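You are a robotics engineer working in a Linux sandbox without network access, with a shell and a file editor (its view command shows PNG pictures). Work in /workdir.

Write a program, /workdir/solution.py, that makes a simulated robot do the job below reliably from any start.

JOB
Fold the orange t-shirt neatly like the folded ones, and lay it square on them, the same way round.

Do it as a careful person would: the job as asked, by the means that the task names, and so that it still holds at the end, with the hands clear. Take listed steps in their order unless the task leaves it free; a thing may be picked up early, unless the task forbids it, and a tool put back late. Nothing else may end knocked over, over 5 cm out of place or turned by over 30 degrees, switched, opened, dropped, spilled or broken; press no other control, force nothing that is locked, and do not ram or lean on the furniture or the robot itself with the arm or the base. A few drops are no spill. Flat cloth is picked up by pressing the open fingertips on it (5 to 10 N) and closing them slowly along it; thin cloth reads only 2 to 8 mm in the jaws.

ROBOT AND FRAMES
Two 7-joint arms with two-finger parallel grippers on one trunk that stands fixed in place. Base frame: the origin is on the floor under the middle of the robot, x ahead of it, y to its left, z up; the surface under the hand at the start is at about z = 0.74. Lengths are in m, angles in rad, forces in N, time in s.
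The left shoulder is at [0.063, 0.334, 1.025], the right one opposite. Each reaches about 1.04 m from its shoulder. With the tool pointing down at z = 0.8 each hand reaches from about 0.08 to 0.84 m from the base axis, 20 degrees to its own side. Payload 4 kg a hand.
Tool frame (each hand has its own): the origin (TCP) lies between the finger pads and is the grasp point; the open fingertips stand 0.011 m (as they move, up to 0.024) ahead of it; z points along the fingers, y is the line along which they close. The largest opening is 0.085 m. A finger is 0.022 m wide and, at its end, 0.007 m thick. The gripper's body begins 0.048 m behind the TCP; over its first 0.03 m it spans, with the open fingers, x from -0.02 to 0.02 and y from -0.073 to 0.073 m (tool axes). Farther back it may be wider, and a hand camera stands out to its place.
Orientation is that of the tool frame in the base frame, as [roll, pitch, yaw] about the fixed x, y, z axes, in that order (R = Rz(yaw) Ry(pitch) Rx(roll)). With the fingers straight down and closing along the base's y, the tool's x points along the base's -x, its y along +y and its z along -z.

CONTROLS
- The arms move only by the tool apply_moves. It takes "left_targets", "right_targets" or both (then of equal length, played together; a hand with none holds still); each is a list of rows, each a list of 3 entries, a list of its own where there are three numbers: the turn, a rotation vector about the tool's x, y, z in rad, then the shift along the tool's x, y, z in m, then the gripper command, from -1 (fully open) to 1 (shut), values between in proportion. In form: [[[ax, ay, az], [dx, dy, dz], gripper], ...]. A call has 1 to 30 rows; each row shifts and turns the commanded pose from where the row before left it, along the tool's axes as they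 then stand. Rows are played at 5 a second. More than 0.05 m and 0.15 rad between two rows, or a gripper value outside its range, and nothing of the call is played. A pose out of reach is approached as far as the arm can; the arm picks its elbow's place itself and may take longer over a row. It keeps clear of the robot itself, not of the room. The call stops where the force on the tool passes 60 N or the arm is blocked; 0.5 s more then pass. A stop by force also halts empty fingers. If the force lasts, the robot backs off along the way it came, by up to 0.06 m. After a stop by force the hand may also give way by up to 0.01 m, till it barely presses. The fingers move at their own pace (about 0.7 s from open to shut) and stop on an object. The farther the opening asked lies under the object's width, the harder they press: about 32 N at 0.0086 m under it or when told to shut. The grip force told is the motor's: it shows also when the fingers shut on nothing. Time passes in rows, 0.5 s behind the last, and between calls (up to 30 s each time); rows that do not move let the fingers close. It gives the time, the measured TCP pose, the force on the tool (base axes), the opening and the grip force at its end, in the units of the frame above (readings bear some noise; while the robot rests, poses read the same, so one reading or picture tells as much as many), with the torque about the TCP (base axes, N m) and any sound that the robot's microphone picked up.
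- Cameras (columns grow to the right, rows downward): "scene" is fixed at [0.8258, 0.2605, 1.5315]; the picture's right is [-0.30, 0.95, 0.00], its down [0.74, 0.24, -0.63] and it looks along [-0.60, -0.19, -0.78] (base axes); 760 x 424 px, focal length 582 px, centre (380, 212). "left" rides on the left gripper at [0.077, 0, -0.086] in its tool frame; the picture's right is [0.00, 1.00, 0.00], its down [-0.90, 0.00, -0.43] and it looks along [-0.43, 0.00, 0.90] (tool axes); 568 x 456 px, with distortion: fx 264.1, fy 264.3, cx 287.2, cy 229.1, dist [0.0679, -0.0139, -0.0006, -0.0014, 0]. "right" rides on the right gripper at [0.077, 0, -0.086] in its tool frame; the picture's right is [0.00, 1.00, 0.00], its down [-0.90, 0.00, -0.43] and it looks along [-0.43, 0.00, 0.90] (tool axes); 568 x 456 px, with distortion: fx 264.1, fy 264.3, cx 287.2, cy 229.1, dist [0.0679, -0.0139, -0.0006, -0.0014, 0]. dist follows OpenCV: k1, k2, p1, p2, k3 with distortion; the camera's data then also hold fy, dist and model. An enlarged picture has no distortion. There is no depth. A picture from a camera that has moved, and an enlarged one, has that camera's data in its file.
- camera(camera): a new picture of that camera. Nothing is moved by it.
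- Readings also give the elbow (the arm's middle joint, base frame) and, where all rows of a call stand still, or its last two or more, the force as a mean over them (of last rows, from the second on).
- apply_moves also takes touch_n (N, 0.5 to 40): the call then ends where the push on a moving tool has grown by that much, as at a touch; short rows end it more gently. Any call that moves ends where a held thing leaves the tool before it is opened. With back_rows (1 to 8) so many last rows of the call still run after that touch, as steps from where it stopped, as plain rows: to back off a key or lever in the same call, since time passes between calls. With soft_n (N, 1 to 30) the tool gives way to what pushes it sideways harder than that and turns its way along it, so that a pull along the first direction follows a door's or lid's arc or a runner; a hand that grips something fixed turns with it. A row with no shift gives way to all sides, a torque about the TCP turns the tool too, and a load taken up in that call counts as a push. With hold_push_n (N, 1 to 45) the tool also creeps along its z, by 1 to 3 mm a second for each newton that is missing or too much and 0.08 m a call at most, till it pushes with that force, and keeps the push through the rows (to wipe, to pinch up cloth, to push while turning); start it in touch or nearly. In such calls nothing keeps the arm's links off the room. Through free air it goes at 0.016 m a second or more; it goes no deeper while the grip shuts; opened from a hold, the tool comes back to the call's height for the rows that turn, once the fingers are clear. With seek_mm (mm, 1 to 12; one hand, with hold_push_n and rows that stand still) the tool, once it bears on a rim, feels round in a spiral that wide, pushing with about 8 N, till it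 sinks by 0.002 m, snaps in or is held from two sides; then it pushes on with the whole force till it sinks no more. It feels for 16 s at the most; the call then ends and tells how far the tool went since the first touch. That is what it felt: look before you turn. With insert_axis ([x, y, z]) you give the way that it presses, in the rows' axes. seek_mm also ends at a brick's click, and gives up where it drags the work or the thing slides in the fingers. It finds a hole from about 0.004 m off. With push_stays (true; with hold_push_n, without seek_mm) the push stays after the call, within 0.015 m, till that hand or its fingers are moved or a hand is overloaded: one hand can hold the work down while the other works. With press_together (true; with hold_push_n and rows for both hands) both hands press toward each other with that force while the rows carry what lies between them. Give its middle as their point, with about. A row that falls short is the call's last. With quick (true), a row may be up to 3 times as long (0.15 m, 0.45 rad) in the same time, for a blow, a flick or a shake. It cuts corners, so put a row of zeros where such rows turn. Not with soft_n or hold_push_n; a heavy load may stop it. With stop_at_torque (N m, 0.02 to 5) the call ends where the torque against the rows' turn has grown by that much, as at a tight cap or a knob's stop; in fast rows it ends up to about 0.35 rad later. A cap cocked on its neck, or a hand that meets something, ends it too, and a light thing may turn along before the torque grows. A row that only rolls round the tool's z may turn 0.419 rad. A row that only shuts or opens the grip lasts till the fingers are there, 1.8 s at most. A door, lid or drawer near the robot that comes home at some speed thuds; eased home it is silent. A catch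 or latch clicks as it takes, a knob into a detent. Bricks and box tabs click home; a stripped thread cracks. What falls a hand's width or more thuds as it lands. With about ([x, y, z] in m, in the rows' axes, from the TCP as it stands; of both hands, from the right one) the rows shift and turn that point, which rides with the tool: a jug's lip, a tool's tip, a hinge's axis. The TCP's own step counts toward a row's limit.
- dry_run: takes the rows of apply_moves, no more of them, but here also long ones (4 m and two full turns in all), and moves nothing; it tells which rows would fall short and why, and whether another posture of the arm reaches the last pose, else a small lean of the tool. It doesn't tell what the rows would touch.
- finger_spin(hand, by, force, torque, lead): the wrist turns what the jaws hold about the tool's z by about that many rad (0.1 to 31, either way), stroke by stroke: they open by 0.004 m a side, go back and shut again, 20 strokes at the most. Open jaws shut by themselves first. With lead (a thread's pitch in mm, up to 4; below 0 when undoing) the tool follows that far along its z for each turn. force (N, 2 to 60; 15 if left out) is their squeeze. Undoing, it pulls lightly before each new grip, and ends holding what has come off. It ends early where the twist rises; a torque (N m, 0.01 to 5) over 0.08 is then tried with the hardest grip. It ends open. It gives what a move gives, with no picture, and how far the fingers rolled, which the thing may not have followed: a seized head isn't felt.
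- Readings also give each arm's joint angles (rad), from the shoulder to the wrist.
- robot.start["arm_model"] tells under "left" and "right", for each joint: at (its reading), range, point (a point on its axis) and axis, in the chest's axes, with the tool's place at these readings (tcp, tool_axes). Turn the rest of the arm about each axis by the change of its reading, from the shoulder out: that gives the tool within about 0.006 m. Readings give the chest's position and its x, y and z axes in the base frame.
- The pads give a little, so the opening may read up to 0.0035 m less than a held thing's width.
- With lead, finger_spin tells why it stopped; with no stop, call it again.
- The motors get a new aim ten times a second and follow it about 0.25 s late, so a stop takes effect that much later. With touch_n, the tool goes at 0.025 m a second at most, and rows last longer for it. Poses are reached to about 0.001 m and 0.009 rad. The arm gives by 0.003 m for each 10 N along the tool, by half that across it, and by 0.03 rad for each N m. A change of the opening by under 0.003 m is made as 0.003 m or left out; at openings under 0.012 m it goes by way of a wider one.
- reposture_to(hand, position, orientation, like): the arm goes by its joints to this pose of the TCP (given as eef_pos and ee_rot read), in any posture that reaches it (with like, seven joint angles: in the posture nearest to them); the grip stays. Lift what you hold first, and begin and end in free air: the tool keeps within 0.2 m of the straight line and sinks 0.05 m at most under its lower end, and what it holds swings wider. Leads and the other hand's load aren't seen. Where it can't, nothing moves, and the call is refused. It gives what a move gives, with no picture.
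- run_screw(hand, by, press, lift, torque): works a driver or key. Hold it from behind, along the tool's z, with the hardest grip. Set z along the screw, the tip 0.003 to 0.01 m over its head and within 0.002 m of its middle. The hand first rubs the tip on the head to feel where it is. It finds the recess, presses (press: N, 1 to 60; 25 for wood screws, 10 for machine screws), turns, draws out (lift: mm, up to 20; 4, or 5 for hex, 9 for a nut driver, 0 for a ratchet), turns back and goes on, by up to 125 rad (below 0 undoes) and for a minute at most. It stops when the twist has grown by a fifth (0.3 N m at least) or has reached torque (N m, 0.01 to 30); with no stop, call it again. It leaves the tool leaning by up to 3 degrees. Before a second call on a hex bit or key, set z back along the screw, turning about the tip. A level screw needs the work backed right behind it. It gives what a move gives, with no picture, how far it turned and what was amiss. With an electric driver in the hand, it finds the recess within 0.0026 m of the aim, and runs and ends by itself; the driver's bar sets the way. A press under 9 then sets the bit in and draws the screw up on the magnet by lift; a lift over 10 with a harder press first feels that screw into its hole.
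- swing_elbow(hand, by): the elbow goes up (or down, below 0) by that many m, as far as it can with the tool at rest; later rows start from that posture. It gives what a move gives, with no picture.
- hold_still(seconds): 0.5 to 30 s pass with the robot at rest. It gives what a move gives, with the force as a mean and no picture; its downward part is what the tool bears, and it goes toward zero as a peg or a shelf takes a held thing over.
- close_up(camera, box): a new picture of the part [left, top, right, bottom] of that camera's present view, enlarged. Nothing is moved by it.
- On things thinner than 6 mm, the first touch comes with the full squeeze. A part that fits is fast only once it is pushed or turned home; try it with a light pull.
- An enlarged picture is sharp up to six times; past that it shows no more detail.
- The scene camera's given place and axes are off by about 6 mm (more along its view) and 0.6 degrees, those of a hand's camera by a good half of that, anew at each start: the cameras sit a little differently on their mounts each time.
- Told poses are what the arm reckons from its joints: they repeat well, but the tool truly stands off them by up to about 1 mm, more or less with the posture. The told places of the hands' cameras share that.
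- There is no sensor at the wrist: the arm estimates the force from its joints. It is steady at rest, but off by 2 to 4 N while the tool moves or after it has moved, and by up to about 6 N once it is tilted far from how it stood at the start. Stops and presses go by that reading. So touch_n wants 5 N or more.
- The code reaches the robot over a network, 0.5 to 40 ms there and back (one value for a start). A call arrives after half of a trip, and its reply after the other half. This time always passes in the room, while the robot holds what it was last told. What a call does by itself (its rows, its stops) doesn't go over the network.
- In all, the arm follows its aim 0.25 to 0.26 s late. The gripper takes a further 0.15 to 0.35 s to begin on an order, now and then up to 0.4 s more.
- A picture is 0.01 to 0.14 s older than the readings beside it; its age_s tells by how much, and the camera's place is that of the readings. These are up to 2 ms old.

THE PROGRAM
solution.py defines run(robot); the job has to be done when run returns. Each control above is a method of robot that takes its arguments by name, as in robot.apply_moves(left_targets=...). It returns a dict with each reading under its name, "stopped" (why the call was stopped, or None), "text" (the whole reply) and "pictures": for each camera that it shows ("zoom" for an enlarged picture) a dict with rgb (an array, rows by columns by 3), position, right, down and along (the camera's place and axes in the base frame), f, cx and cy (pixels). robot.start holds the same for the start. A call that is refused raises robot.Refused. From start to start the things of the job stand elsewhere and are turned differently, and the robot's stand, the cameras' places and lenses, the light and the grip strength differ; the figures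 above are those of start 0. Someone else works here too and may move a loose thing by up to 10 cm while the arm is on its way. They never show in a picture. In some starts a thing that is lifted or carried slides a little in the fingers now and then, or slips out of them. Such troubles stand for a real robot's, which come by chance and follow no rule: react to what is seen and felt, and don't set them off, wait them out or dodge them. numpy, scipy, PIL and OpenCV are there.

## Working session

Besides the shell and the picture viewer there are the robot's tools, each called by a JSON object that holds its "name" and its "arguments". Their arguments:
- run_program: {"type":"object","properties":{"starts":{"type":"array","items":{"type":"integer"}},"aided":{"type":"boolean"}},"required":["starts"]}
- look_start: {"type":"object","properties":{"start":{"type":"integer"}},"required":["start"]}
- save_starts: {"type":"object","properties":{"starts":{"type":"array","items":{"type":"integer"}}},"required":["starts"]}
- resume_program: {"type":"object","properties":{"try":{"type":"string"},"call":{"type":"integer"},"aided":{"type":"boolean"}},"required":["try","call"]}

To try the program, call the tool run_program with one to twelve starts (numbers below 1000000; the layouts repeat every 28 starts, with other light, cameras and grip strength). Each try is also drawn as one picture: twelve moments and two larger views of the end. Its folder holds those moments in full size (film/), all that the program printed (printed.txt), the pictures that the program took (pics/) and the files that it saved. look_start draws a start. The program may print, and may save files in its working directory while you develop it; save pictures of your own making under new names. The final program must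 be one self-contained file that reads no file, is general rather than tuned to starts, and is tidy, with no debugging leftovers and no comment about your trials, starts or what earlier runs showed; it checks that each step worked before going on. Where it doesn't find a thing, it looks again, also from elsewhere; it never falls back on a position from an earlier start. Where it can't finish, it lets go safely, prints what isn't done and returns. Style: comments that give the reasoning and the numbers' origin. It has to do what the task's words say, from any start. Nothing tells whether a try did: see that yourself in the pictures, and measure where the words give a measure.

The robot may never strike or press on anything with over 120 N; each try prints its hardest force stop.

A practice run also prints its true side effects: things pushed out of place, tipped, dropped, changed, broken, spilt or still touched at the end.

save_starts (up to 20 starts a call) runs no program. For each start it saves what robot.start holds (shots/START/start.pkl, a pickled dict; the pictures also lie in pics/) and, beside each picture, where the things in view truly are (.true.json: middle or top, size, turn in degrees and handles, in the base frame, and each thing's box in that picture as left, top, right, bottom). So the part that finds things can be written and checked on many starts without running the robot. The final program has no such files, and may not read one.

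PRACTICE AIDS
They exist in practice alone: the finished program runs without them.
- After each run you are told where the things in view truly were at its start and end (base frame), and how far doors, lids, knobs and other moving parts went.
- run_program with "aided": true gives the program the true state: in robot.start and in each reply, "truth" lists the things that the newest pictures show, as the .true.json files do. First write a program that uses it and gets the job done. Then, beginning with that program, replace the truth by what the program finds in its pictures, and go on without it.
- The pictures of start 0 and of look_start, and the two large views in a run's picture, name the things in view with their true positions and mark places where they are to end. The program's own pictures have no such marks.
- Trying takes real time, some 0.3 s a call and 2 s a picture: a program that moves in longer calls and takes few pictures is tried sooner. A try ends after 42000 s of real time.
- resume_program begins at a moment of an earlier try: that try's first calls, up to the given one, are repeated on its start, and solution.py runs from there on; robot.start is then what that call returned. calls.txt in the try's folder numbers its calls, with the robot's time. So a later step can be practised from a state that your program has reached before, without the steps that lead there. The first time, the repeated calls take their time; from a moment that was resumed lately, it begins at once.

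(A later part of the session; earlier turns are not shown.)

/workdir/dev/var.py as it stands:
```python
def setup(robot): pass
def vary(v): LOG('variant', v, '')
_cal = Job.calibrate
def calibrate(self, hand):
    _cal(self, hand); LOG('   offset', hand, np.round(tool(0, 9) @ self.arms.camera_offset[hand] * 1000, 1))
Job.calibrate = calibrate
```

```bash
cd /workdir; head -c 29000 dev/src/d_job.py
```

```text
# ---------------------------------------------------------------- the job

# The shirt as it lies flat, measured in pictures from above; a sleeve's tip stands out from the body.
SHIRT_LENGTH, SHIRT_WIDTH, SLEEVE = 0.68, 0.47, 0.07
# A pinch takes the more sheets, the wider and deeper it is: (opening, depth, least reading of the jaws).
# Each sheet adds 0.0014 to the reading, and a pinch doubles what it takes, so the doubled shirt needs most.
LIGHT_PINCH, FULL_PINCH = (0.04, 0.002, 0.0008), (0.07, 0.0035, 0.0054)


class Job:
    def __init__(self, robot):
        self.arms = Arms(robot)
        self.pile = self.corner = None                  # the pile, and the corner by which it is followed
        self.view = self.shirt = None                   # the last look and the shirt's mask in it
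        self.near = self.far = None                     # x of the table's edges
        self.shirt_y = None                             # where to look for the shirt
        self.grasps, self.lifted = {}, False            # the step's pinches, and whether they have lifted
        self.lead = direction(0)                        # the way in which the step draws the shirt out
        self.ways_tried = []                            # (fold line, far hand) of each try at the pile

    # ---- looking

    def scan(self, hand, y):
        """Three overlapping pictures that cover the table's depth."""
        pictures = []
        for x in (0.62, 0.40, 0.90):
            self.arms.travel(hand, *view_pose(hand, (x, y)))
            pictures.append(self.arms.picture(hand))
        return pictures

    def stereo(self, hand, centre):
        """Two pictures 0.16 apart, the second nearer the shoulder, so that it is in reach too."""
        outward = np.copysign(1, centre[1] - SHOULDER[hand][1])
        position, turn = view_pose(hand, centre + [0, 0.08 * outward])
        pictures = []
        for shift in (0.0, -0.16 * outward):
            self.arms.travel(hand, position + [0, shift, 0], turn)
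            pictures.append(self.arms.picture(hand))
        return pictures

    def park(self, hand, y):
        self.arms.travel(hand, *view_pose(hand, (0.58, SIDE[hand] * max(0.33, SIDE[hand] * y + 0.45))))

    def calibrate(self, hand):
        """A camera sits a little off its told place, and so shows the table up to 0.01 aside and too high or
        low. The shift turns with the hand, so two pictures from one spot, a third of a turn apart, give it."""
        position, turn = view_pose(hand, (0.48, 0.25 * SIDE[hand]))
        eye, spins, pictures = position + turn @ CAMERA_PLACE, rotation(UP, [-60, 60]), []
        for spin in spins:
            self.arms.travel(hand, eye - spin @ turn @ CAMERA_PLACE, spin @ turn)
            pictures.append(self.arms.picture(hand))
        shift = np.linalg.solve((spins[1] - spins[0])[:2, :2], shift_between(pictures, eye[:2]))
        centre = np.array([0.6, 0.25 * SIDE[hand]])
        self.arms.camera_offset[hand] = -turn.T @ [*shift, table_error(self.stereo(hand, centre), centre)]

    def survey(self):
        """Find the table, the pile and the shirt. Of two orange things the squarer is the pile."""
        self.park("right", 0.0)
        for hand in HANDS:
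            self.calibrate(hand)
        for left, right in ((0.3, -0.25), (0.5, -0.1), (0.15, -0.45)):
            self.park("right", left)
            pictures = self.scan("left", left) + self.scan("right", right)
            view = TopView(pictures)
            patches = sorted(view.patches()[:2], key=lambda mask: box_of(mask)[3])
            if len(patches) == 2 and all(view.cut_off(mask) < 0.02 for mask in patches):
                self.near, self.far = find_table(pictures, GRID[patches[0] | patches[1]])
                self.shirt_y = GRID[patches[0]][:, 1].mean()
                if self.look_at_pile(box_of(patches[1])[0]):
                    return
        raise Trouble("the shirt and the pile were not both found")

    def pile_pictures(self, centre):
        self.park("left", centre[1])
        return self.stereo("right", centre)

    def look_at_pile(self, rough):
        """Measure the pile; where it isn't wholly in view, centre on what is and look again."""
        for _ in range(3):
            pictures = self.pile_pictures(rough.origin)
            pile = measure_pile(pictures, rough)
            corner = pile and near_right_corner(pictures, pile)
            if corner:
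                self.pile, self.corner = pile, corner
                return True
            boxes = [box_of(mask)[0] for mask in TopView(pictures).patches()]
            near = [box for box in boxes if np.linalg.norm(box.origin - rough.origin) < 0.15]
            if not near:
                break
            rough = near[0]
        return False

    def follow_pile(self):
        """Someone may have moved the pile. Its corner repeats within 3 mm and 1 degree."""
        for _ in range(2):
            pile, old = self.pile, self.corner
            new = near_right_corner(self.pile_pictures(pile.origin), pile)
            if not new or np.linalg.norm(new.origin - old.origin) < 0.008 and abs(new.heading - old.heading) < 2.5:
                return
            origin, heading = new.point(*old.local(pile.origin)), pile.heading + new.heading - old.heading
            self.pile, self.corner = Pile(origin, heading, pile.length, pile.width, pile.top), new

    def look(self):
        """Look at the shirt from above; from elsewhere if it lies to one side or doesn't show."""
        for shift in (0.0, 0.0, 0.3, -0.3):
            y = self.shirt_y + shift
            self.park("right", y)
            view = TopView(self.scan("left", y), pile=self.pile)
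            if view.patches():
                self.view, self.shirt = view, view.patches()[0]
                self.shirt_y = GRID[self.shirt][:, 1].mean()
                if abs(self.shirt_y - y) < 0.15:
                    return
        raise Trouble("the shirt is not to be seen")

    def side_edge(self, frame, side, start, end):
        """The shirt's left (1) or right (-1) edge between two distances behind a frame's origin,
        as (slope, offset) in that frame, or None where the pile or the table's edge hides it."""
        ahead = -np.arange(start, end, 0.01)
        ahead = ahead[frame.point(ahead, 0)[:, 0] > self.near + 0.03]
        return straight_line(ahead, side * self.view.edge(self.shirt, frame.point(ahead, 0), side * frame.left))

    def lies_spread(self):
        """Whether the shirt is as wide as its body and covers half of what it covers when flat."""
        cloth = GRID[self.shirt]
        return np.ptp(cloth[:, 1]) > SHIRT_WIDTH and len(cloth) * CELL ** 2 > 0.5 * SHIRT_WIDTH * SHIRT_LENGTH

    def flat_frame(self):
        """The frame at the collar of the shirt if it lies flat, collar away from the robot; or None."""
        collar = find_collar(self.shirt, 0)[1]
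        frame = Frame(collar, 0)
        # Between 0.32 and 0.52 behind the collar the outline is the body's, clear of the sleeves.
        edges = {side: self.side_edge(frame, side, 0.32, 0.52) for side in (1, -1)}
        edges = {side: np.polyval(line, -0.42) for side, line in edges.items() if line}
        if not edges or len(edges) == 2 and edges[1] - edges[-1] < 0.85 * SHIRT_WIDTH:
            return None
        middle = np.mean([edge - side * SHIRT_WIDTH / 2 for side, edge in edges.items()])
        frame = Frame(collar, azimuth_of([0.42, -middle]))
        # Shoulders that lie flat end 0.03 behind the collar's tips at the fold lines.
        shoulders = self.view.edge(self.shirt, frame.point(0, np.array([-0.5, 0.5]) * self.pile.width), frame.ahead)
        return frame if abs(frame.heading) < 20 and not np.any(shoulders < -0.07) else None

    def doubled_frame(self):
        """The frame on the cross fold, behind the collar, and its distance from the collar;
        None unless the shirt lies doubled to the pile's length."""
        frame, left = Frame(find_collar(self.shirt, 0)[1], 0), np.arange(-0.15, 0.19, 0.01)
        fold = straight_line(left, self.view.edge(self.shirt, frame.point(0, left), -frame.ahead))
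        if not fold:
            return None
        heading = np.degrees(np.arctan(fold[0]))
        length = fold[1] * np.cos(np.radians(heading))
        if abs(heading) > 15 or abs(length - self.pile.length) > 0.022:
            return None
        return Frame(frame.origin - length * direction(heading), heading), length

    def lies_as_seen(self):
        """Whether the outline round both pinches, now seen from close by, is where it was.
        The view from so low differs in up to a fifth of the cells where cloth is heaped."""
        for hand, grasp in self.grasps.items():
            view = TopView([self.arms.picture(hand)], pile=self.pile)
            window = view.seen & self.view.seen & (np.linalg.norm(GRID - grasp.xy, axis=-1) < 0.11)
            window &= GRID[..., 0] > self.near
            if np.count_nonzero(window & (view.orange != self.shirt)) > 0.2 * np.count_nonzero(window):
                return False
        return True

    # ---- pinching, carrying, letting go

    def take(self, plan, pinch):
        """Pinch the shirt with both hands where `plan` says, in its order. If the shirt was moved
        while they were on their way, look and plan anew."""
        self.grasps, confirmed = plan(), False
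        for looks_left in (2, 1, 0):
            if max(grasp.excess for grasp in self.grasps.values()) > 0.02:
                raise Trouble("the shirt lies out of reach")
            if next(iter(self.grasps)) == "right":
                self.park("left", self.shirt_y)
            for hand, grasp in self.grasps.items():
                hover = hover_pose(hand, grasp.xy, TABLE + 0.2, grasp.turn, self.other_arm(hand))
                self.arms.travel(hand, *hover, opening=pinch[0])
                self.arms.unwind(hand, *hover)
                self.arms.go({hand: grasp.pose(0.09)})
            if confirmed or not looks_left or self.lies_as_seen():
                break
            self.rise(0.1)
            self.look()
            earlier, self.grasps = self.grasps, plan()
            confirmed = all(np.linalg.norm(earlier[hand].xy - self.grasps[hand].xy) < 0.015 for hand in HANDS)
        self.pinch(*pinch)

    def other_arm(self, hand):
        other = HANDS[hand == "left"]
        return arm_points(other, *self.arms.aim[other][:2])

    def pinch(self, opening, depth, least):
        """Press the fingertips on the cloth, close them along it and lift by 0.03; a hand that has
        too little lets go and tries wider and deeper, twice at most, as each try leaves a ridge.
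        The last rows down are short, to touch gently. A path that ends 2 to 4 mm under the table's
        top presses with 4 to 10 N, as the arm gives. Rows that only close would each wait for the
        fingers, so they also sway by half a mm."""
        hands = HANDS

        def at(height, width, shift=0.0):
            return {hand: (*self.grasps[hand].pose(height, shift), width) for hand in hands}
        for tries_left in (2, 1, 0):
            rows = round(opening / 0.013)
            closing = [at(-depth, opening * max(0, 1 - row / rows), 0.0005 * (-1) ** row) for row in range(1, rows + 5)]
            self.arms.go(*(at(height, opening) for height in (0.05, 0.016, 0.008, 0.003, -depth)),
                         *closing, at(0.015, 0), at(0.03, 0))
            hands = [hand for hand in HANDS if self.arms.reading[hand + "_gripper_width"] < least]
            if not hands:
                return
            if tries_left:
                opening, depth = min(opening + 0.007, FULL_OPENING), depth + 0.0007
                self.arms.go(at(0.01, 0), *(at(height, opening) for height in (0.01, 0.03, 0.05, 0.05)))
        for hand in hands:
            if not self.arms.holds(hand):
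                raise Trouble(f"the {hand} hand cannot pinch the cloth")

    def carry(self, *stops, step=Arms.ROW_SHIFT):
        self.lifted = True
        self.arms.go(*stops, step=step)
        for hand in HANDS:
            if not self.arms.holds(hand):
                raise Trouble(f"the cloth slipped from the {hand} hand")

    def abreast(self, frame, half, z, turns):
        """The stop with the hands `half` to either side of a frame's origin, and clear of the pile.
        `turns` holds their orientations for a frame that faces along x."""
        stop, other = {}, None
        for hand in HANDS:
            xy = frame.point(0, SIDE[hand] * half)
            height = max(z, self.pile.top + 0.02) if self.pile.covers(xy, 0.02) else z
            floor = self.pile.top if self.pile.covers(xy, 0.15) else TABLE
            stop[hand] = carry_pose(hand, xy, height, rotation(UP, frame.heading) @ turns[hand], floor, other)
            other = arm_points(hand, *stop[hand])
        return stop

    def farthest(self, frame, ahead, half, z, turns):
        """The largest distance along a frame, up to `ahead`, at which both hands reach abreast."""
        for ahead in ahead - np.arange(0, 0.5, 0.01):
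            stop = self.abreast(Frame(frame.point(ahead, 0), frame.heading), half, z, turns)
            if all(np.linalg.norm(arm_joints(hand, *stop[hand])[2] - SHOULDER[hand]) <= EASY_SPAN for hand in HANDS):
                break
        return ahead

    def let_go(self):
        """Open a little and leave sideways over the cloth's edge, so that the finger that is
        inside the fold doesn't lift it."""
        start = {hand: self.arms.aim[hand] for hand in HANDS}
        way_out = ((0, 0.001), (0.001, 0.002), (0.002, 0.003), (0.015, 0.005), (0.025, 0.015), (0.03, 0.035))
        self.arms.go(*({hand: (position + [*(out * self.lead), up], turn, 0.035)
                        for hand, (position, turn, _) in start.items()} for out, up in way_out))
        self.rise(0.08)

    def put_down(self):
        """After trouble. A shirt in the air is laid beside the pile, drawn out the way in which its
        held part belongs, so that it keeps its print up and its collar away."""
        tips = {hand: position + TIP_AHEAD * turn[:, 2] for hand, (position, turn, _) in self.arms.aim.items()}
        if self.lifted:
            middle, place = (tips["left"] + tips["right"]) / 2, np.array([self.near + 0.3, self.lane(0.31)])
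            self.shirt_y = place[1]
            way = ((place - 0.15 * self.lead, max(middle[2], TABLE + 0.3)), (place + 0.15 * self.lead, TABLE + 0.06))
            self.arms.go(*({hand: carry_pose(hand, xy + (tips[hand] - middle)[:2], z, tool(grasp.yaw))
                            for hand, grasp in self.grasps.items()} for xy, z in way))
        if min(opening for _, _, opening in self.arms.aim.values()) < FULL_OPENING:
            self.let_go()

    def rise(self, height):
        """Lift both hands. Where they stand in line, the near one has reached in under the other
        arm, and withdraws toward its own side."""
        stop, other = {}, None
        in_line = abs(self.arms.aim["left"][0][1] - self.arms.aim["right"][0][1]) < 0.15
        for hand in self.grasps:
            position, turn, _ = self.arms.aim[hand]
            tip = position + TIP_AHEAD * turn[:, 2]
            aside = 0.22 * SIDE[hand] if in_line and stop else 0.0
            stop[hand] = hover_pose(hand, tip[:2] + [0, aside], tip[2] + height, turn, other)
            other = arm_points(hand, *stop[hand])
        self.arms.go(stop)

    # ---- the steps

    def lane(self, clearance, least=0.0):
        """The y of a line along x that lies `clearance` left of the pile, and not right of `least`."""
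        return max(least, self.pile.corners()[:, 1].max() + clearance)

    def in_reach(self, hand):
        """The part of the shirt that a hand reaches when it leans by 45 degrees at most."""
        return self.shirt & (np.linalg.norm(GRID - SHOULDER[hand][:2], axis=-1) < 0.94)

    def spread(self):
        """Hang the shirt by its outermost tips and lay it down away from the robot, hem first."""
        def plan():
            # 0.024 inside the outline, both fingers stand on cloth.
            return {hand: Grasp(hand, outermost(self.in_reach(hand), direction(90 * side), 0.024), 90 * side)
                    for hand, side in SIDE.items()}
        self.lead = direction(0)
        self.take(plan, LIGHT_PINCH)
        turns = {hand: tool(self.grasps[hand].yaw) for hand in HANDS}
        line = Frame((0, self.lane(0.31, 0.05)), 0)
        start = self.near + 0.10

        def at(x, height, half=0.26):
            # The sleeve ends are 0.57 apart, less what the pinches gather.
            x = self.farthest(line, min(x, self.far - 0.12), half, TABLE + height, turns)
            return self.abreast(Frame(line.point(x, 0), 0), half, TABLE + height, turns)
        # From the sleeves the hem hangs 0.54 lower. Leading by more than the hands sink drags it flat.
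        self.carry(at(start + 0.15, 0.29, 0.24), at(start + 0.03, 0.58), at(start, 0.55), at(start + 0.05, 0.48),
                   at(start + 0.30, 0.36), at(start + 0.50, 0.10), at(start + 0.52, 0.05))
        self.let_go()
        self.shirt_y = line.origin[1]

    def lay_flat(self):
        """Hang the shirt by its hem corners, swing the collar out and draw the hem back over the table."""
        def plan():
            corners = {hand: outermost(self.shirt, direction(135 * SIDE[hand]), 0.0) for hand in HANDS}
            hem = Frame((0, 0), np.clip(azimuth_of(corners["left"] - corners["right"]) - 90, -30, 30))
            # The fingers close along the hem: 0.016 keeps their width on cloth, 0.012 more their opening.
            return {hand: Grasp(hand, outermost(self.shirt, direction(hem.heading + 135 * SIDE[hand]), 0.016)
                                - SIDE[hand] * 0.012 * hem.left, hem.heading) for hand in HANDS}
        self.lead = direction(180)
        self.take(plan, LIGHT_PINCH)
        hem = self.grasps["left"].xy - self.grasps["right"].xy
        # A corner may lie turned under, so the hem is not pulled wider than it lay. A pinch that reads
        # more than front and back has gathered some of the hem, about 0.01 for each further sheet;
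        # unless the hands give that much, the taut hem pulls the cloth out of the jaws.
        gathered = sum(max(0.0, self.arms.reading[hand + "_gripper_width"] - 0.0035) for hand in HANDS) * 0.011 / 0.0014
        half = (np.clip(np.linalg.norm(hem), SHIRT_WIDTH - 0.12, SHIRT_WIDTH - 0.055) - min(gathered, 0.03)) / 2
        turns = {hand: tool(self.grasps[hand].yaw - np.clip(azimuth_of(hem) - 90, -30, 30)) for hand in HANDS}
        line = Frame((0, self.lane(0.28)), 0)

        def at(x, height):
            return self.abreast(Frame(line.point(x, 0), 0), half, TABLE + height, turns)
        # The collar is to land so far out that the hem stays on the table after a last drag of
        # 0.06. What the reach lacks, a swing makes up: the collar goes on by about 0.35 s times
        # the speed at which the hands stop.
        hang, drag = SHIRT_LENGTH + 0.025, 0.06
        landing = self.near + SHIRT_LENGTH + drag
        turning = self.farthest(line, min(landing - 0.05, self.far - 0.11), half, TABLE + hang, turns)
        step = np.clip((landing - 0.12 - turning) / 0.35 * 0.2, Arms.ROW_SHIFT, 0.09)
        landing = min(landing, turning + 0.35 * step / 0.2)
        self.carry(at(min(GRID[self.shirt][:, 0].min() + 0.1, turning - 0.3), 0.3), at(turning - 0.3, hang))
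        self.carry(at(turning, hang), at(turning, hang), at(turning - 0.04, hang - 0.17), step=step)
        # At these distances from the collar the hanging part is taut enough to leave no pleat.
        # The hands stay 0.22 from the robot's middle; what is slack then falls over the table's edge.
        self.carry(*(at(max(landing - back, 0.22), height)
                     for back, height in ((0.46, 0.33), (drag + 0.57, 0.2), (drag + 0.66, 0.025))))
        self.let_go()
        self.shirt_y = line.origin[1]

    def double(self):
        """Lift the shirt at the cross fold and lay it down again with its lower half underneath."""
        def plan():
            frame = self.flat_frame()
            if not frame:
                raise Trouble("the shirt does not lie flat")
            # The fold's bulge adds to the length.
            fold = Frame(frame.point(0.003 - self.pile.length, 0), frame.heading)
            points, grasps = fold.point(np.linspace(-0.025, 0.025, 6), 0), {}
            for hand in HANDS:
                way = SIDE[hand] * fold.left
                edges = self.view.edge(self.shirt, points, way)
                edge = np.nanmedian(edges) if np.isfinite(edges).any() else SHIRT_WIDTH / 2 - 0.02
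                grasps[hand] = Grasp(hand, fold.origin + (edge - 0.018) * way, azimuth_of(way))
            return grasps
        self.lead = direction(180)
        self.take(plan, LIGHT_PINCH)
        left, right = (self.grasps[hand].xy for hand in HANDS)
        fold, half = Frame((left + right) / 2, azimuth_of(left - right) - 90), np.linalg.norm(left - right) / 2 + 0.002
        turns = {hand: tool(self.grasps[hand].yaw - fold.heading) for hand in HANDS}
        # Beside the pile. Where that is too far left for the right hand, the right flap may lie on the
        # pile, as long as the open fingers have 0.06 between it and the fold line.
        line = Frame((0, min(self.lane(0.26, -0.05), self.lane(self.pile.width / 2 + 0.06, 0.37))), 0)
        hang, end = TABLE + self.pile.length + 0.06, self.near + 0.08
        start = self.farthest(line, end + 0.40, half, hang, turns)

        def at(frame, ahead, z):
            return self.abreast(Frame(frame.point(ahead, 0), frame.heading), half, z, turns)
        # Both halves hang free, and the hands stop gently, so that they don't swing. Then the hands
        # draw back about as fast as they sink, and the cloth stays where it touches.
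        self.carry(at(fold, 0.01, TABLE + 0.1), at(fold, 0.04, hang - 0.05),
                   *(at(line, start - before, hang) for before in (0.03, 0.01, 0, 0)))
        self.carry(*(at(line, min(start, end + before), TABLE + height)
                     for before, height in ((0.38, 0.37), (0.31, 0.28), (0.23, 0.2), (0.06, 0.06), (0, 0.02))))
        self.let_go()
        self.shirt_y = line.origin[1]

    def path_onto_pile(self, grasps, line, length, side):
        """Three legs for the fold line on one side (1 left, -1 right): over the pile, down to the
        pile's opposite edge, and back to its own. Cloth that touches stays where it is while the hands
        go sideways as fast as they sink; so the shirt comes in hanging free, and both later legs run
        at 45 degrees."""
        pile, body = self.pile, self.pile.width
        flap = (SHIRT_WIDTH - body) / 2 + SLEEVE
        middle, edge = (Frame(pile.point(-length / 2, left), pile.heading) for left in (0, -side * body / 2))
        # The first fold is as wide as it is high, and the way back draws it in; so the flap goes 0.02
        # farther out, and 0.016 more at the near end, which the cross fold stiffens.
        over, near_over = 0.02, 0.016
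        clear, first = pile.top + body + flap + 0.01, side * (flap - over)
        legs = ([(line, -side * 0.04, TABLE + 0.13), (line, -side * 0.095 - 0.055, clear - 0.1),
                 (middle, body / 2 + 0.025, clear), *((edge, first + before, clear) for before in (0.03, 0.01, 0))],
                [(edge, side * (across - over), pile.top + body + up)
                 for across, up in ((flap - 0.01, flap - 0.01), (0.08, 0.08), (0.01, 0.01), (0, -0.02))],
                [(edge, side * across, pile.top + height) for across, height in (
                    (0.02, body - 0.035), (0.11, body - 0.115), (0.18, body - 0.195), (body - 0.025, 0.022))])

        def stop_at(x, y, z, heading, leaning):
            stop, other = {}, None
            hanging, high = np.clip((z - pile.top - 0.03) / np.array([0.1, 0.2]), 0, 1)
            for (hand, grasp), taut, sag, out in zip(grasps.items(), (0.003, -0.003), (0.01, 0.0), (0.0, near_over)):
                # A hand that leant forward has pinched with the near corner of its fingertips.
                corner = TIP_HALF_WIDTH * np.clip(grasp.turn[:2, 2] @ line.ahead / 0.25, -1, 1)
                xy = Frame((x, y), heading).point(line.local(grasp.xy)[0] + taut + (1 - leaning) * corner,
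                                                  -side * (1 - leaning) * high * out)
                turn = tool(grasp.yaw + heading - line.heading, leaning * grasp.lean)
                # A near hand that tips forward by 15 degrees pleats the cross fold; so it reaches across by rolling.
                aside = bearing(hand, xy) - heading
                toward = heading + 90 * np.sign(aside) if other is not None and abs(aside) > 35 else None
                position, turn = carry_pose(hand, xy, z, turn, pile.top + 0.02, other, toward)
                # The shirt must hang square. The far end, which bears the sleeves, sags by 0.01; and where
                # the jaws are rolled by 30 degrees or more, the way round the lower finger takes 0.015.
                rolled = min(1.0, 2 * abs(turn[2, 1]))
                stop[hand] = position + UP * hanging * (sag - 0.015 * rolled), turn
                other = arm_points(hand, *stop[hand])
            return stop
        # The hands straighten up on their way to the pile, where the arms have more room.
        # A hand's lean must suit every place on the way, so the stops lie 0.08 apart at most.
        last, path = None, []
        for leg in legs:
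            path.append([])
            for frame, left, z in leg:
                station = np.array([*frame.point(0, left), z, frame.heading, frame is line])
                last = station if last is None else last
                count = int(np.linalg.norm((station - last)[:3]) / 0.08) + 1
                path[-1] += [stop_at(*between) for between in np.linspace(last, station, count + 1)[1:]]
                last = station
        return path

    def fold_onto_pile(self):
        """Hang the doubled shirt by one of its long fold lines and lay it on the pile in a zigzag.
        The hands stand in line; of both fold lines and both orders of the hands, the easiest is taken."""
        legs, failed = None, list(self.ways_tried)

        def plan():
            nonlocal legs
            doubled = self.doubled_frame()
            if not doubled:
                raise Trouble("the shirt does not lie doubled")
            frame, length = doubled
            options = []
            for side, (far, near) in product((1, -1), (HANDS[::-1], HANDS)):
                line = Frame(frame.point(0, side * (self.pile.width / 2 + 0.003)), frame.heading)
                # The far pinch must take the lower half too, which ends at the hem.
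                shoulder = self.view.edge(self.shirt, line.origin[None], line.ahead)[0]
                far_end = np.nanmin([shoulder, SHIRT_LENGTH - length - 0.006])
                grasps = {far: Grasp(far, line.point(far_end - 0.03, 0), line.heading)}
                above = arm_points(far, *grasps[far].pose(0.06))
                grasps[near] = Grasp(near, line.point(0.022, 0), line.heading, other=above)
                if any(self.pile.covers(grasp.xy, 0.045) for grasp in grasps.values()):
                    continue
                path = self.path_onto_pile(grasps, line, length, side)
                excess = max(max(strain(far, *stop[far]), strain(near, *stop[near], arm_points(far, *stop[far])))
                             for leg in path for stop in leg)
                # At the pile's right edge the left hand would lean low over the shirt, so that way
                # costs more; a way that has failed comes last.
                cost = excess + sum(grasp.cost for grasp in grasps.values())
                cost += 0.04 * (side == -1) + 0.1 * failed.count((side, far))
                options.append((cost, grasps, path, (side, far)))
            if not options:
                raise Trouble("the shirt lies too far on the pile to be pinched")
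            _, grasps, legs, way = min(options, key=lambda option: option[0])
            self.ways_tried.append(way)
            self.lead = way[0] * self.pile.left
            return grasps
        self.take(plan, FULL_PINCH)
        self.carry(*legs[0])
        for leg in legs[1:]:
            self.carry(*leg, step=0.03)
        self.let_go()

    # ---- the order of the steps, with their checks

    def check_packet(self):
        """Seen from above, nothing may lie over 0.025 outside the pile (pictures add 0.003), and the collar
        must be in the middle; 0.025 inside the pile's edges the cloth must now be a shirt's thickness higher."""
        pile, pictures = self.pile, self.pile_pictures(self.pile.origin)
        mask = TopView(pictures, pile.top + 0.015).patch_at(pile.origin)
        if mask is None or np.any(mask & ~polygon_mask(pi
```

```bash
cd /workdir; tail -c +29001 dev/src/d_job.py
```

```text
le.corners(0.028))):
            raise Trouble("the shirt lies on the pile, but stands out over its edges")
        if abs(pile.local(find_collar(mask, pile.heading)[1])[1]) > 0.035:
            raise Trouble("the shirt lies on the pile, but its collar is not in the middle")
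        inner = pile.width / 2 - 0.025
        strips = ((-inner, 0.024 - inner), (inner - 0.024, inner))
        if min(height_of(pictures, pile.patch((-0.14, 0.1), strip)) for strip in strips) < pile.top + 0.01:
            raise Trouble("the shirt lies on the pile, but does not cover it")

    def do(self):
        """Before each step, look whether the last one left the shirt as this one needs it. If not, or
        if the shirt was dropped, the round begins anew with spreading; four rounds are allowed for."""
        steps = (self.spread, self.lay_flat, self.double, self.fold_onto_pile)
        ready = (lambda: True, self.lies_spread, self.flat_frame, self.doubled_frame)
        self.survey()
        done, failed, again = 0, None, False
        for count in range(4 * len(steps)):
            if count:
                self.follow_pile()
            self.look()
            if not ready[done]():
                print(f"The shirt is not ready for {steps[done].__name__}.")
                # Where it lies lengthwise but askew, its hem corners show, and laying it flat gets a second try.
                again = done == 2 and not again and np.ptp(GRID[self.shirt][:, 0]) > 0.8 * SHIRT_LENGTH
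                done = 1 if again else 0
            step, self.lifted = steps[done], False
            try:
                step()
                done, failed = done + 1, None
            except Trouble as trouble:
                print(f"In {step.__name__}: {trouble}.")
                self.put_down()
                # A shirt that wasn't lifted lies as it did, and the step gets a second try.
                done, failed = 0 if self.lifted or failed == step else done, step
            if done == len(steps):
                return self.check_packet()
        raise Trouble("the shirt is not folded and not on the pile")

    def give_up(self):
        """Open both hands where they are, and lift them clear if they are low."""
        try:
            for height in (0.0, 0.0, 0.0, 0.1):
                self.arms.go({hand: (position + UP * height * (position[2] < TABLE + 0.2), turn, FULL_OPENING)
                              for hand, (position, turn, _) in self.arms.aim.items()})
        except (Trouble, self.arms.robot.Refused) as trouble:
            print(f"The hands could not be lifted clear: {trouble}.")


def run(robot):
    job = Job(robot)
    try:
        job.do()
        print("The shirt lies folded on the pile.")
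    except (Trouble, robot.Refused) as trouble:
        print(f"Not done: {trouble}.")
        job.give_up()
```

```bash
cd /workdir; cat runs/039_start4051/printed.txt | head -30; head -30 runs/039_start4051/calls.txt | cut -c1-260; echo; cat runs/039_start4047/printed.txt | head -30; cat dev/build.sh; cat dev/mockall.sh; cat dev/ed.py
```

```text
Not done: the arms cannot follow the path.
1 6.5 s reposture_to
2 7.5 s apply_moves
3 11.2 s apply_moves
4 12.7 s apply_moves
5 13.4 s apply_moves
6 14.2 s apply_moves
7 14.9 s apply_moves
8 15.7 s apply_moves
9 16.4 s apply_moves
10 17.1 s apply_moves
11 17.9 s apply_moves
12 18.6 s apply_moves

In fold_onto_pile: the arms cannot follow the path.
The shirt lies folded on the pile.
#!/bin/bash
cd /workdir; cat dev/src/[a-z]_*.py > dev/final.py
sed "s/^\( *\)options.append((cost, grasps, path, (side, far)))/&\n\1LOG('   option', side, far, round(cost, 3), round(excess, 3), [(round(g.excess, 3), round(g.yaw), g.lean) for g in grasps.values()], round(length, 3), round(frame.heading, 1), round(shoulder, 3))/" dev/final.py | cat - dev/hooks.py dev/devrun.py ${1:-dev/var.py} > solution.py
#!/bin/bash
cd /workdir/dev
run(){ for s in "$@"; do mkdir -p /tmp/m$s; sed "s#/tmp/mock#/tmp/m$s#g" mock2.py > /tmp/m$s/m.py; echo "$(python /tmp/m$s/m.py $s 2>&1 | grep -v 'does not cover' | grep -v 'call 3[78]' | sed 's/np.float64//g; s/time.*gap//' | cut -c1-150 | tr '\n' ' ') $(grep -E 'option|chosen' /tmp/m$s/log.txt | sed 's/np.float64//g; s/\].*//; s/(0.0), //g; s/\.0)/)/g; s/[][(),]//g' | cut -c10-70 | tr '\n' '|') END $(grep '^   lean' /tmp/m$s/log.txt | awk '{printf "%s %s  ", $(NF-2), $NF}')"; done; }
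(run $(seq 0 13) > /tmp/a.txt &  run $(seq 14 27) > /tmp/b.txt; wait); cat /tmp/a.txt /tmp/b.txt
def edit(p,pairs):
    p='/workdir/dev/src/'+p; s=open(p).read()
    for a,b in pairs:
        assert s.count(a)==1,(a,s.count(a)); s=s.replace(a,b)
    open(p,'w').write(s)
```

```bash
cd /workdir; ls dev; cat dev/hooks.py 2>/dev/null | head -120; cat dev/devrun.py; cat dev/var.py; echo ----; cat dev/var_res.py
```

```text
base.py
build.sh
col.py
col2.py
corn.py
dbg2029.py
devrun.py
doub2.py
e1.py
e2.py
e3.py
e4.py
e5.py
e6.py
ed.py
evalset.py
evsum.py
fin.py
fin2.py
final.py
gap.py
hang.py
hm.py
hm2.py
hooks.py
lean.py
lg.sh
look_only.py
m12.py
masks.pkl
meas.py
mkmasks.py
mkset.py
mock.py
mock2.py
mockall.sh
old
one.py
pinches.py
prof.pkl
prof.py
prof2.py
prof3.py
prof4.py
res.py
scenes.py
set.pkl
show.sh
showset.py
smoke.py
src
stages.py
t1.py
t5.py
t6.py
t_55.py
t_h.py
t_h2.py
t_h3.py
t_thin.py
t_thin2.py
t_u.py
top.py
trace.py
u.pkl
var.py
var_cal.py
var_dbg.py
var_res.py
vw.py


# ================= development hooks =================
import time as _time, pickle as _pickle
_T0 = _time.time()
def LOG(*a):
    with open('log.txt', 'a') as f: print(*a, file=f)
class Logged:
    def __init__(self, robot):
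        self._r = robot; self.start = robot.start; self.Refused = robot.Refused; self.n = 0; self.lastT = None
    def __getattr__(self, name):
        fn = getattr(self._r, name)
        def call(**kw):
            self.n += 1
            try: r = fn(**kw)
            except self.Refused as e:
                LOG('REFUSED', name, str(e)[:200]); raise
            if name in ('camera', 'close_up'): LOG(f'#{self.n} {name} {kw["camera"]}'); return r
            extra = [l[:200] for l in r["text"].split("\n") if not l.startswith(("time:", "left_", "right_", "chest")) and "joints allow" not in l]
            n = len(kw.get('left_targets') or kw.get('right_targets') or [])
            LOG(f"#{self.n} [{_time.time()-_T0:5.0f}s] t={r['time']} {name[:5]}{n}", *[f"{h[0]} {np.round(r[h+'_eef_pos'],3).tolist()} w={r[h+'_gripper_width']} F={np.round(r[h+'_ft_force'],1).tolist()}" for h in HANDS], extra or '')
            LOG('       J', *[np.round(r[h+'_joint angles'],2).tolist() for h in HANDS])
            for t in r.get('truth', []) or []:
                if isinstance(t, dict) and t['name'] == 'orange t-shirt':
                    s = str({k: v for k, v in t.items() if k not in ('name', 'box')})
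                    if s != self.lastT: LOG('       T', s)
                    self.lastT = s
            return r
        return call
IDS = {0: [0.8258, 0.2605, 1.5315], 1: [0.6479, 0.6174, 1.2846], 2: [0.9334, -0.0858, 1.3889], 3: [0.8486, -0.0703, 1.4157], 4: [0.8846, 0.1993, 1.3932], 5: [0.8543, 0.3874, 1.3026], 6: [0.9449, -0.1682, 1.3278], 7: [0.9678, -0.1361, 1.3455], 8: [0.8452, 0.3076, 1.4359], 9: [0.1201, -0.3737, 1.4048], 10: [0.7722, -0.2762, 1.435], 11: [0.6558, -0.3373, 1.3404], 12: [0.8667, -0.2659, 1.3509], 13: [0.7577, 0.3821, 1.4451], 14: [0.8978, -0.1532, 1.3711], 15: [0.8518, 0.0021, 1.5064], 16: [0.7939, 0.2441, 1.4439], 17: [0.8714, 0.2983, 1.3339], 18: [0.7764, -0.2526, 1.5277], 19: [0.1356, 0.799, 1.4776], 20: [0.0984, 0.2656, 1.5024], 21: [0.846, 0.1335, 1.3803], 22: [0.8311, 0.3033, 1.3656], 23: [0.8742, 0.1007, 1.3895], 24: [0.7723, 0.1186, 1.5125], 25: [0.9667, -0.1523, 1.3084], 26: [0.8919, 0.1399, 1.4427], 27: [0.9261, 0.2455, 1.4113]}
def variant(robot):
    p = np.array(robot.start['pictures']['scene']['position'])
    return min(IDS, key=lambda k: np.linalg.norm(p - IDS[k]))
IDS = {0: [0.544, -0.301, 0.004], 1: [0.534, -0.328, -0.016], 2: [0.58, -0.353, 0.034], 3: [0.581, -0.318, 0.006], 4: [0.488, -0.363, 0.028], 5: [0.515, -0.341, 0.004], 6: [0.578, -0.305, 0.034], 7: [0.539, -0.369, 0.006], 8: [0.524, -0.279, -0.004], 9: [0.489, -0.334, 0.024], 10: [0.571, -0.409, -0.018], 11: [0.615, -0.103, -0.018], 12: [0.505, -0.408, -0.024], 13: [0.618, -0.347, -0.016], 14: [0.53, -0.454, 0.042], 15: [0.604, 0.052, 0.02], 16: [0.531, -0.421, 0.012], 17: [0.469, -0.346, 0.02], 18: [0.564, -0.453, 0.014], 19: [0.524, -0.039, -0.002], 20: [0.497, -0.461, -0.002], 21: [0.507, -0.449, -0.026], 22: [0.5, -0.43, 0.01], 23: [0.5, -0.356, -0.016], 24: [0.501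, -0.309, -0.004], 25: [0.56, -0.287, -0.004], 26: [0.567, -0.469, -0.002], 27: [0.505, -0.284, 0.018]}
def layout(job):
    return min(IDS, key=lambda k: np.linalg.norm(np.subtract([*job.pile.origin, job.pile.heading / 500], IDS[k]) + [0.005, 0.005, 0]))
def _wrap(name):
    fn = getattr(Job, name)
    def w(self, *a, **k):
        global STEP
        if name in ('spread', 'lay_flat', 'double', 'fold_onto_pile'): STEP = name
        LOG('>>', name); r = fn(self, *a, **k)
        if name in ('look_at_pile', 'follow_pile'): LOG('   pile', r, np.round(self.pile.origin, 3), round(self.pile.heading, 1), np.round([self.pile.length, self.pile.width, self.pile.top], 3), 'table', self.near, self.far)
        if name == 'look_at_pile' and r: vary(layout(self))
        if name == 'lies_as_seen': LOG('   seen', r)
        if name == 'take' and STEP == 'fold_onto_pile': LOG('   chosen', *self.ways_tried[-1])
        if name == 'take': LOG('   grasps', {h: (np.round(g.xy, 3).tolist(), round(g.yaw), round(float(np.degrees(np.arccos(min(1, -g.turn[2, 2]))))), round(g.excess, 3)) for h, g in self.grasps.items()})
        if name == 'carry' and STEP in ('fold_onto_pile', 'double'):
            for c in (('scene', 'left', 'right') if STEP != 'double' else ('scene',)): self.arms.robot.camera(camera=c)
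        return r
    w.__name__ = name; setattr(Job, name, w)
STEP = None
for _n in ('look_at_pile', 'follow_pile', 'check_packet', 'put_down', 'lies_as_seen', 'take', 'spread', 'lay_flat', 'double', 'fold_onto_pile', 'look', 'carry'): _wrap(_n)
class DevStop(BaseException): pass
_spread, _count = Job.spread, [0]
ROUNDS = 2
def spread(self):
    _count[0] += 1
    if _count[0] > ROUNDS: raise DevStop()
    return _spread(self)
Job.spread = spread
_run = run
def run(robot):
    r = Logged(robot)
    setup(r)
    try: _run(r)
    except Trouble as e: print('TROUBLE', e); LOG('TROUBLE', e)
    except DevStop: print('TROUBLE dev stop')
def setup(robot): pass
def vary(v): LOG('variant', v, '')
_cal = Job.calibrate
def calibrate(self, hand):
    _cal(self, hand); LOG('   offset', hand, np.round(tool(0, 9) @ self.arms.camera_offset[hand] * 1000, 1))
Job.calibrate = calibrate
----
def setup(robot): pass
def vary(v): pass
MODE = 'accept'
def run(robot):
    global STEP
    STEP = 'fold_onto_pile'
    job = Job(Logged(robot)); A = job.arms
    job.pile = Pile((0.498, -0.354), -7.9, 0.355, 0.276, 0.772); job.near, job.far = 0.222, 1.038
    LOG('   pile True', job.pile.origin, -7.9, [0.355, 0.276, 0.772])
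    A.camera_offset['right'] = tool(0, 9).T @ [-0.0048, -0.0016, 0]
    for h in HANDS: A.aim[h] = (*A.aim[h][:2], 0.0)
    line = Frame((0.293, 0.194), 0); g = {'left': Grasp('left', (0.564, 0.194), 0), 'right': Grasp('right', (0.315, 0.194), 0)}
    job.grasps, job.lead = g, job.pile.left
    LOG('   chosen 1 left'); LOG('   grasps', "], 0, 0")
    try:
        EXTRA(job)
        legs = job.path_onto_pile(g, line, 0.373, 1)
        job.carry(*legs[0])
        for leg in legs[1:]: job.carry(*leg, step=0.03)
        job.let_go(); job.check_packet(); print('fine')
    except Trouble as e: print('Not done', e)
def EXTRA(job): pass
```

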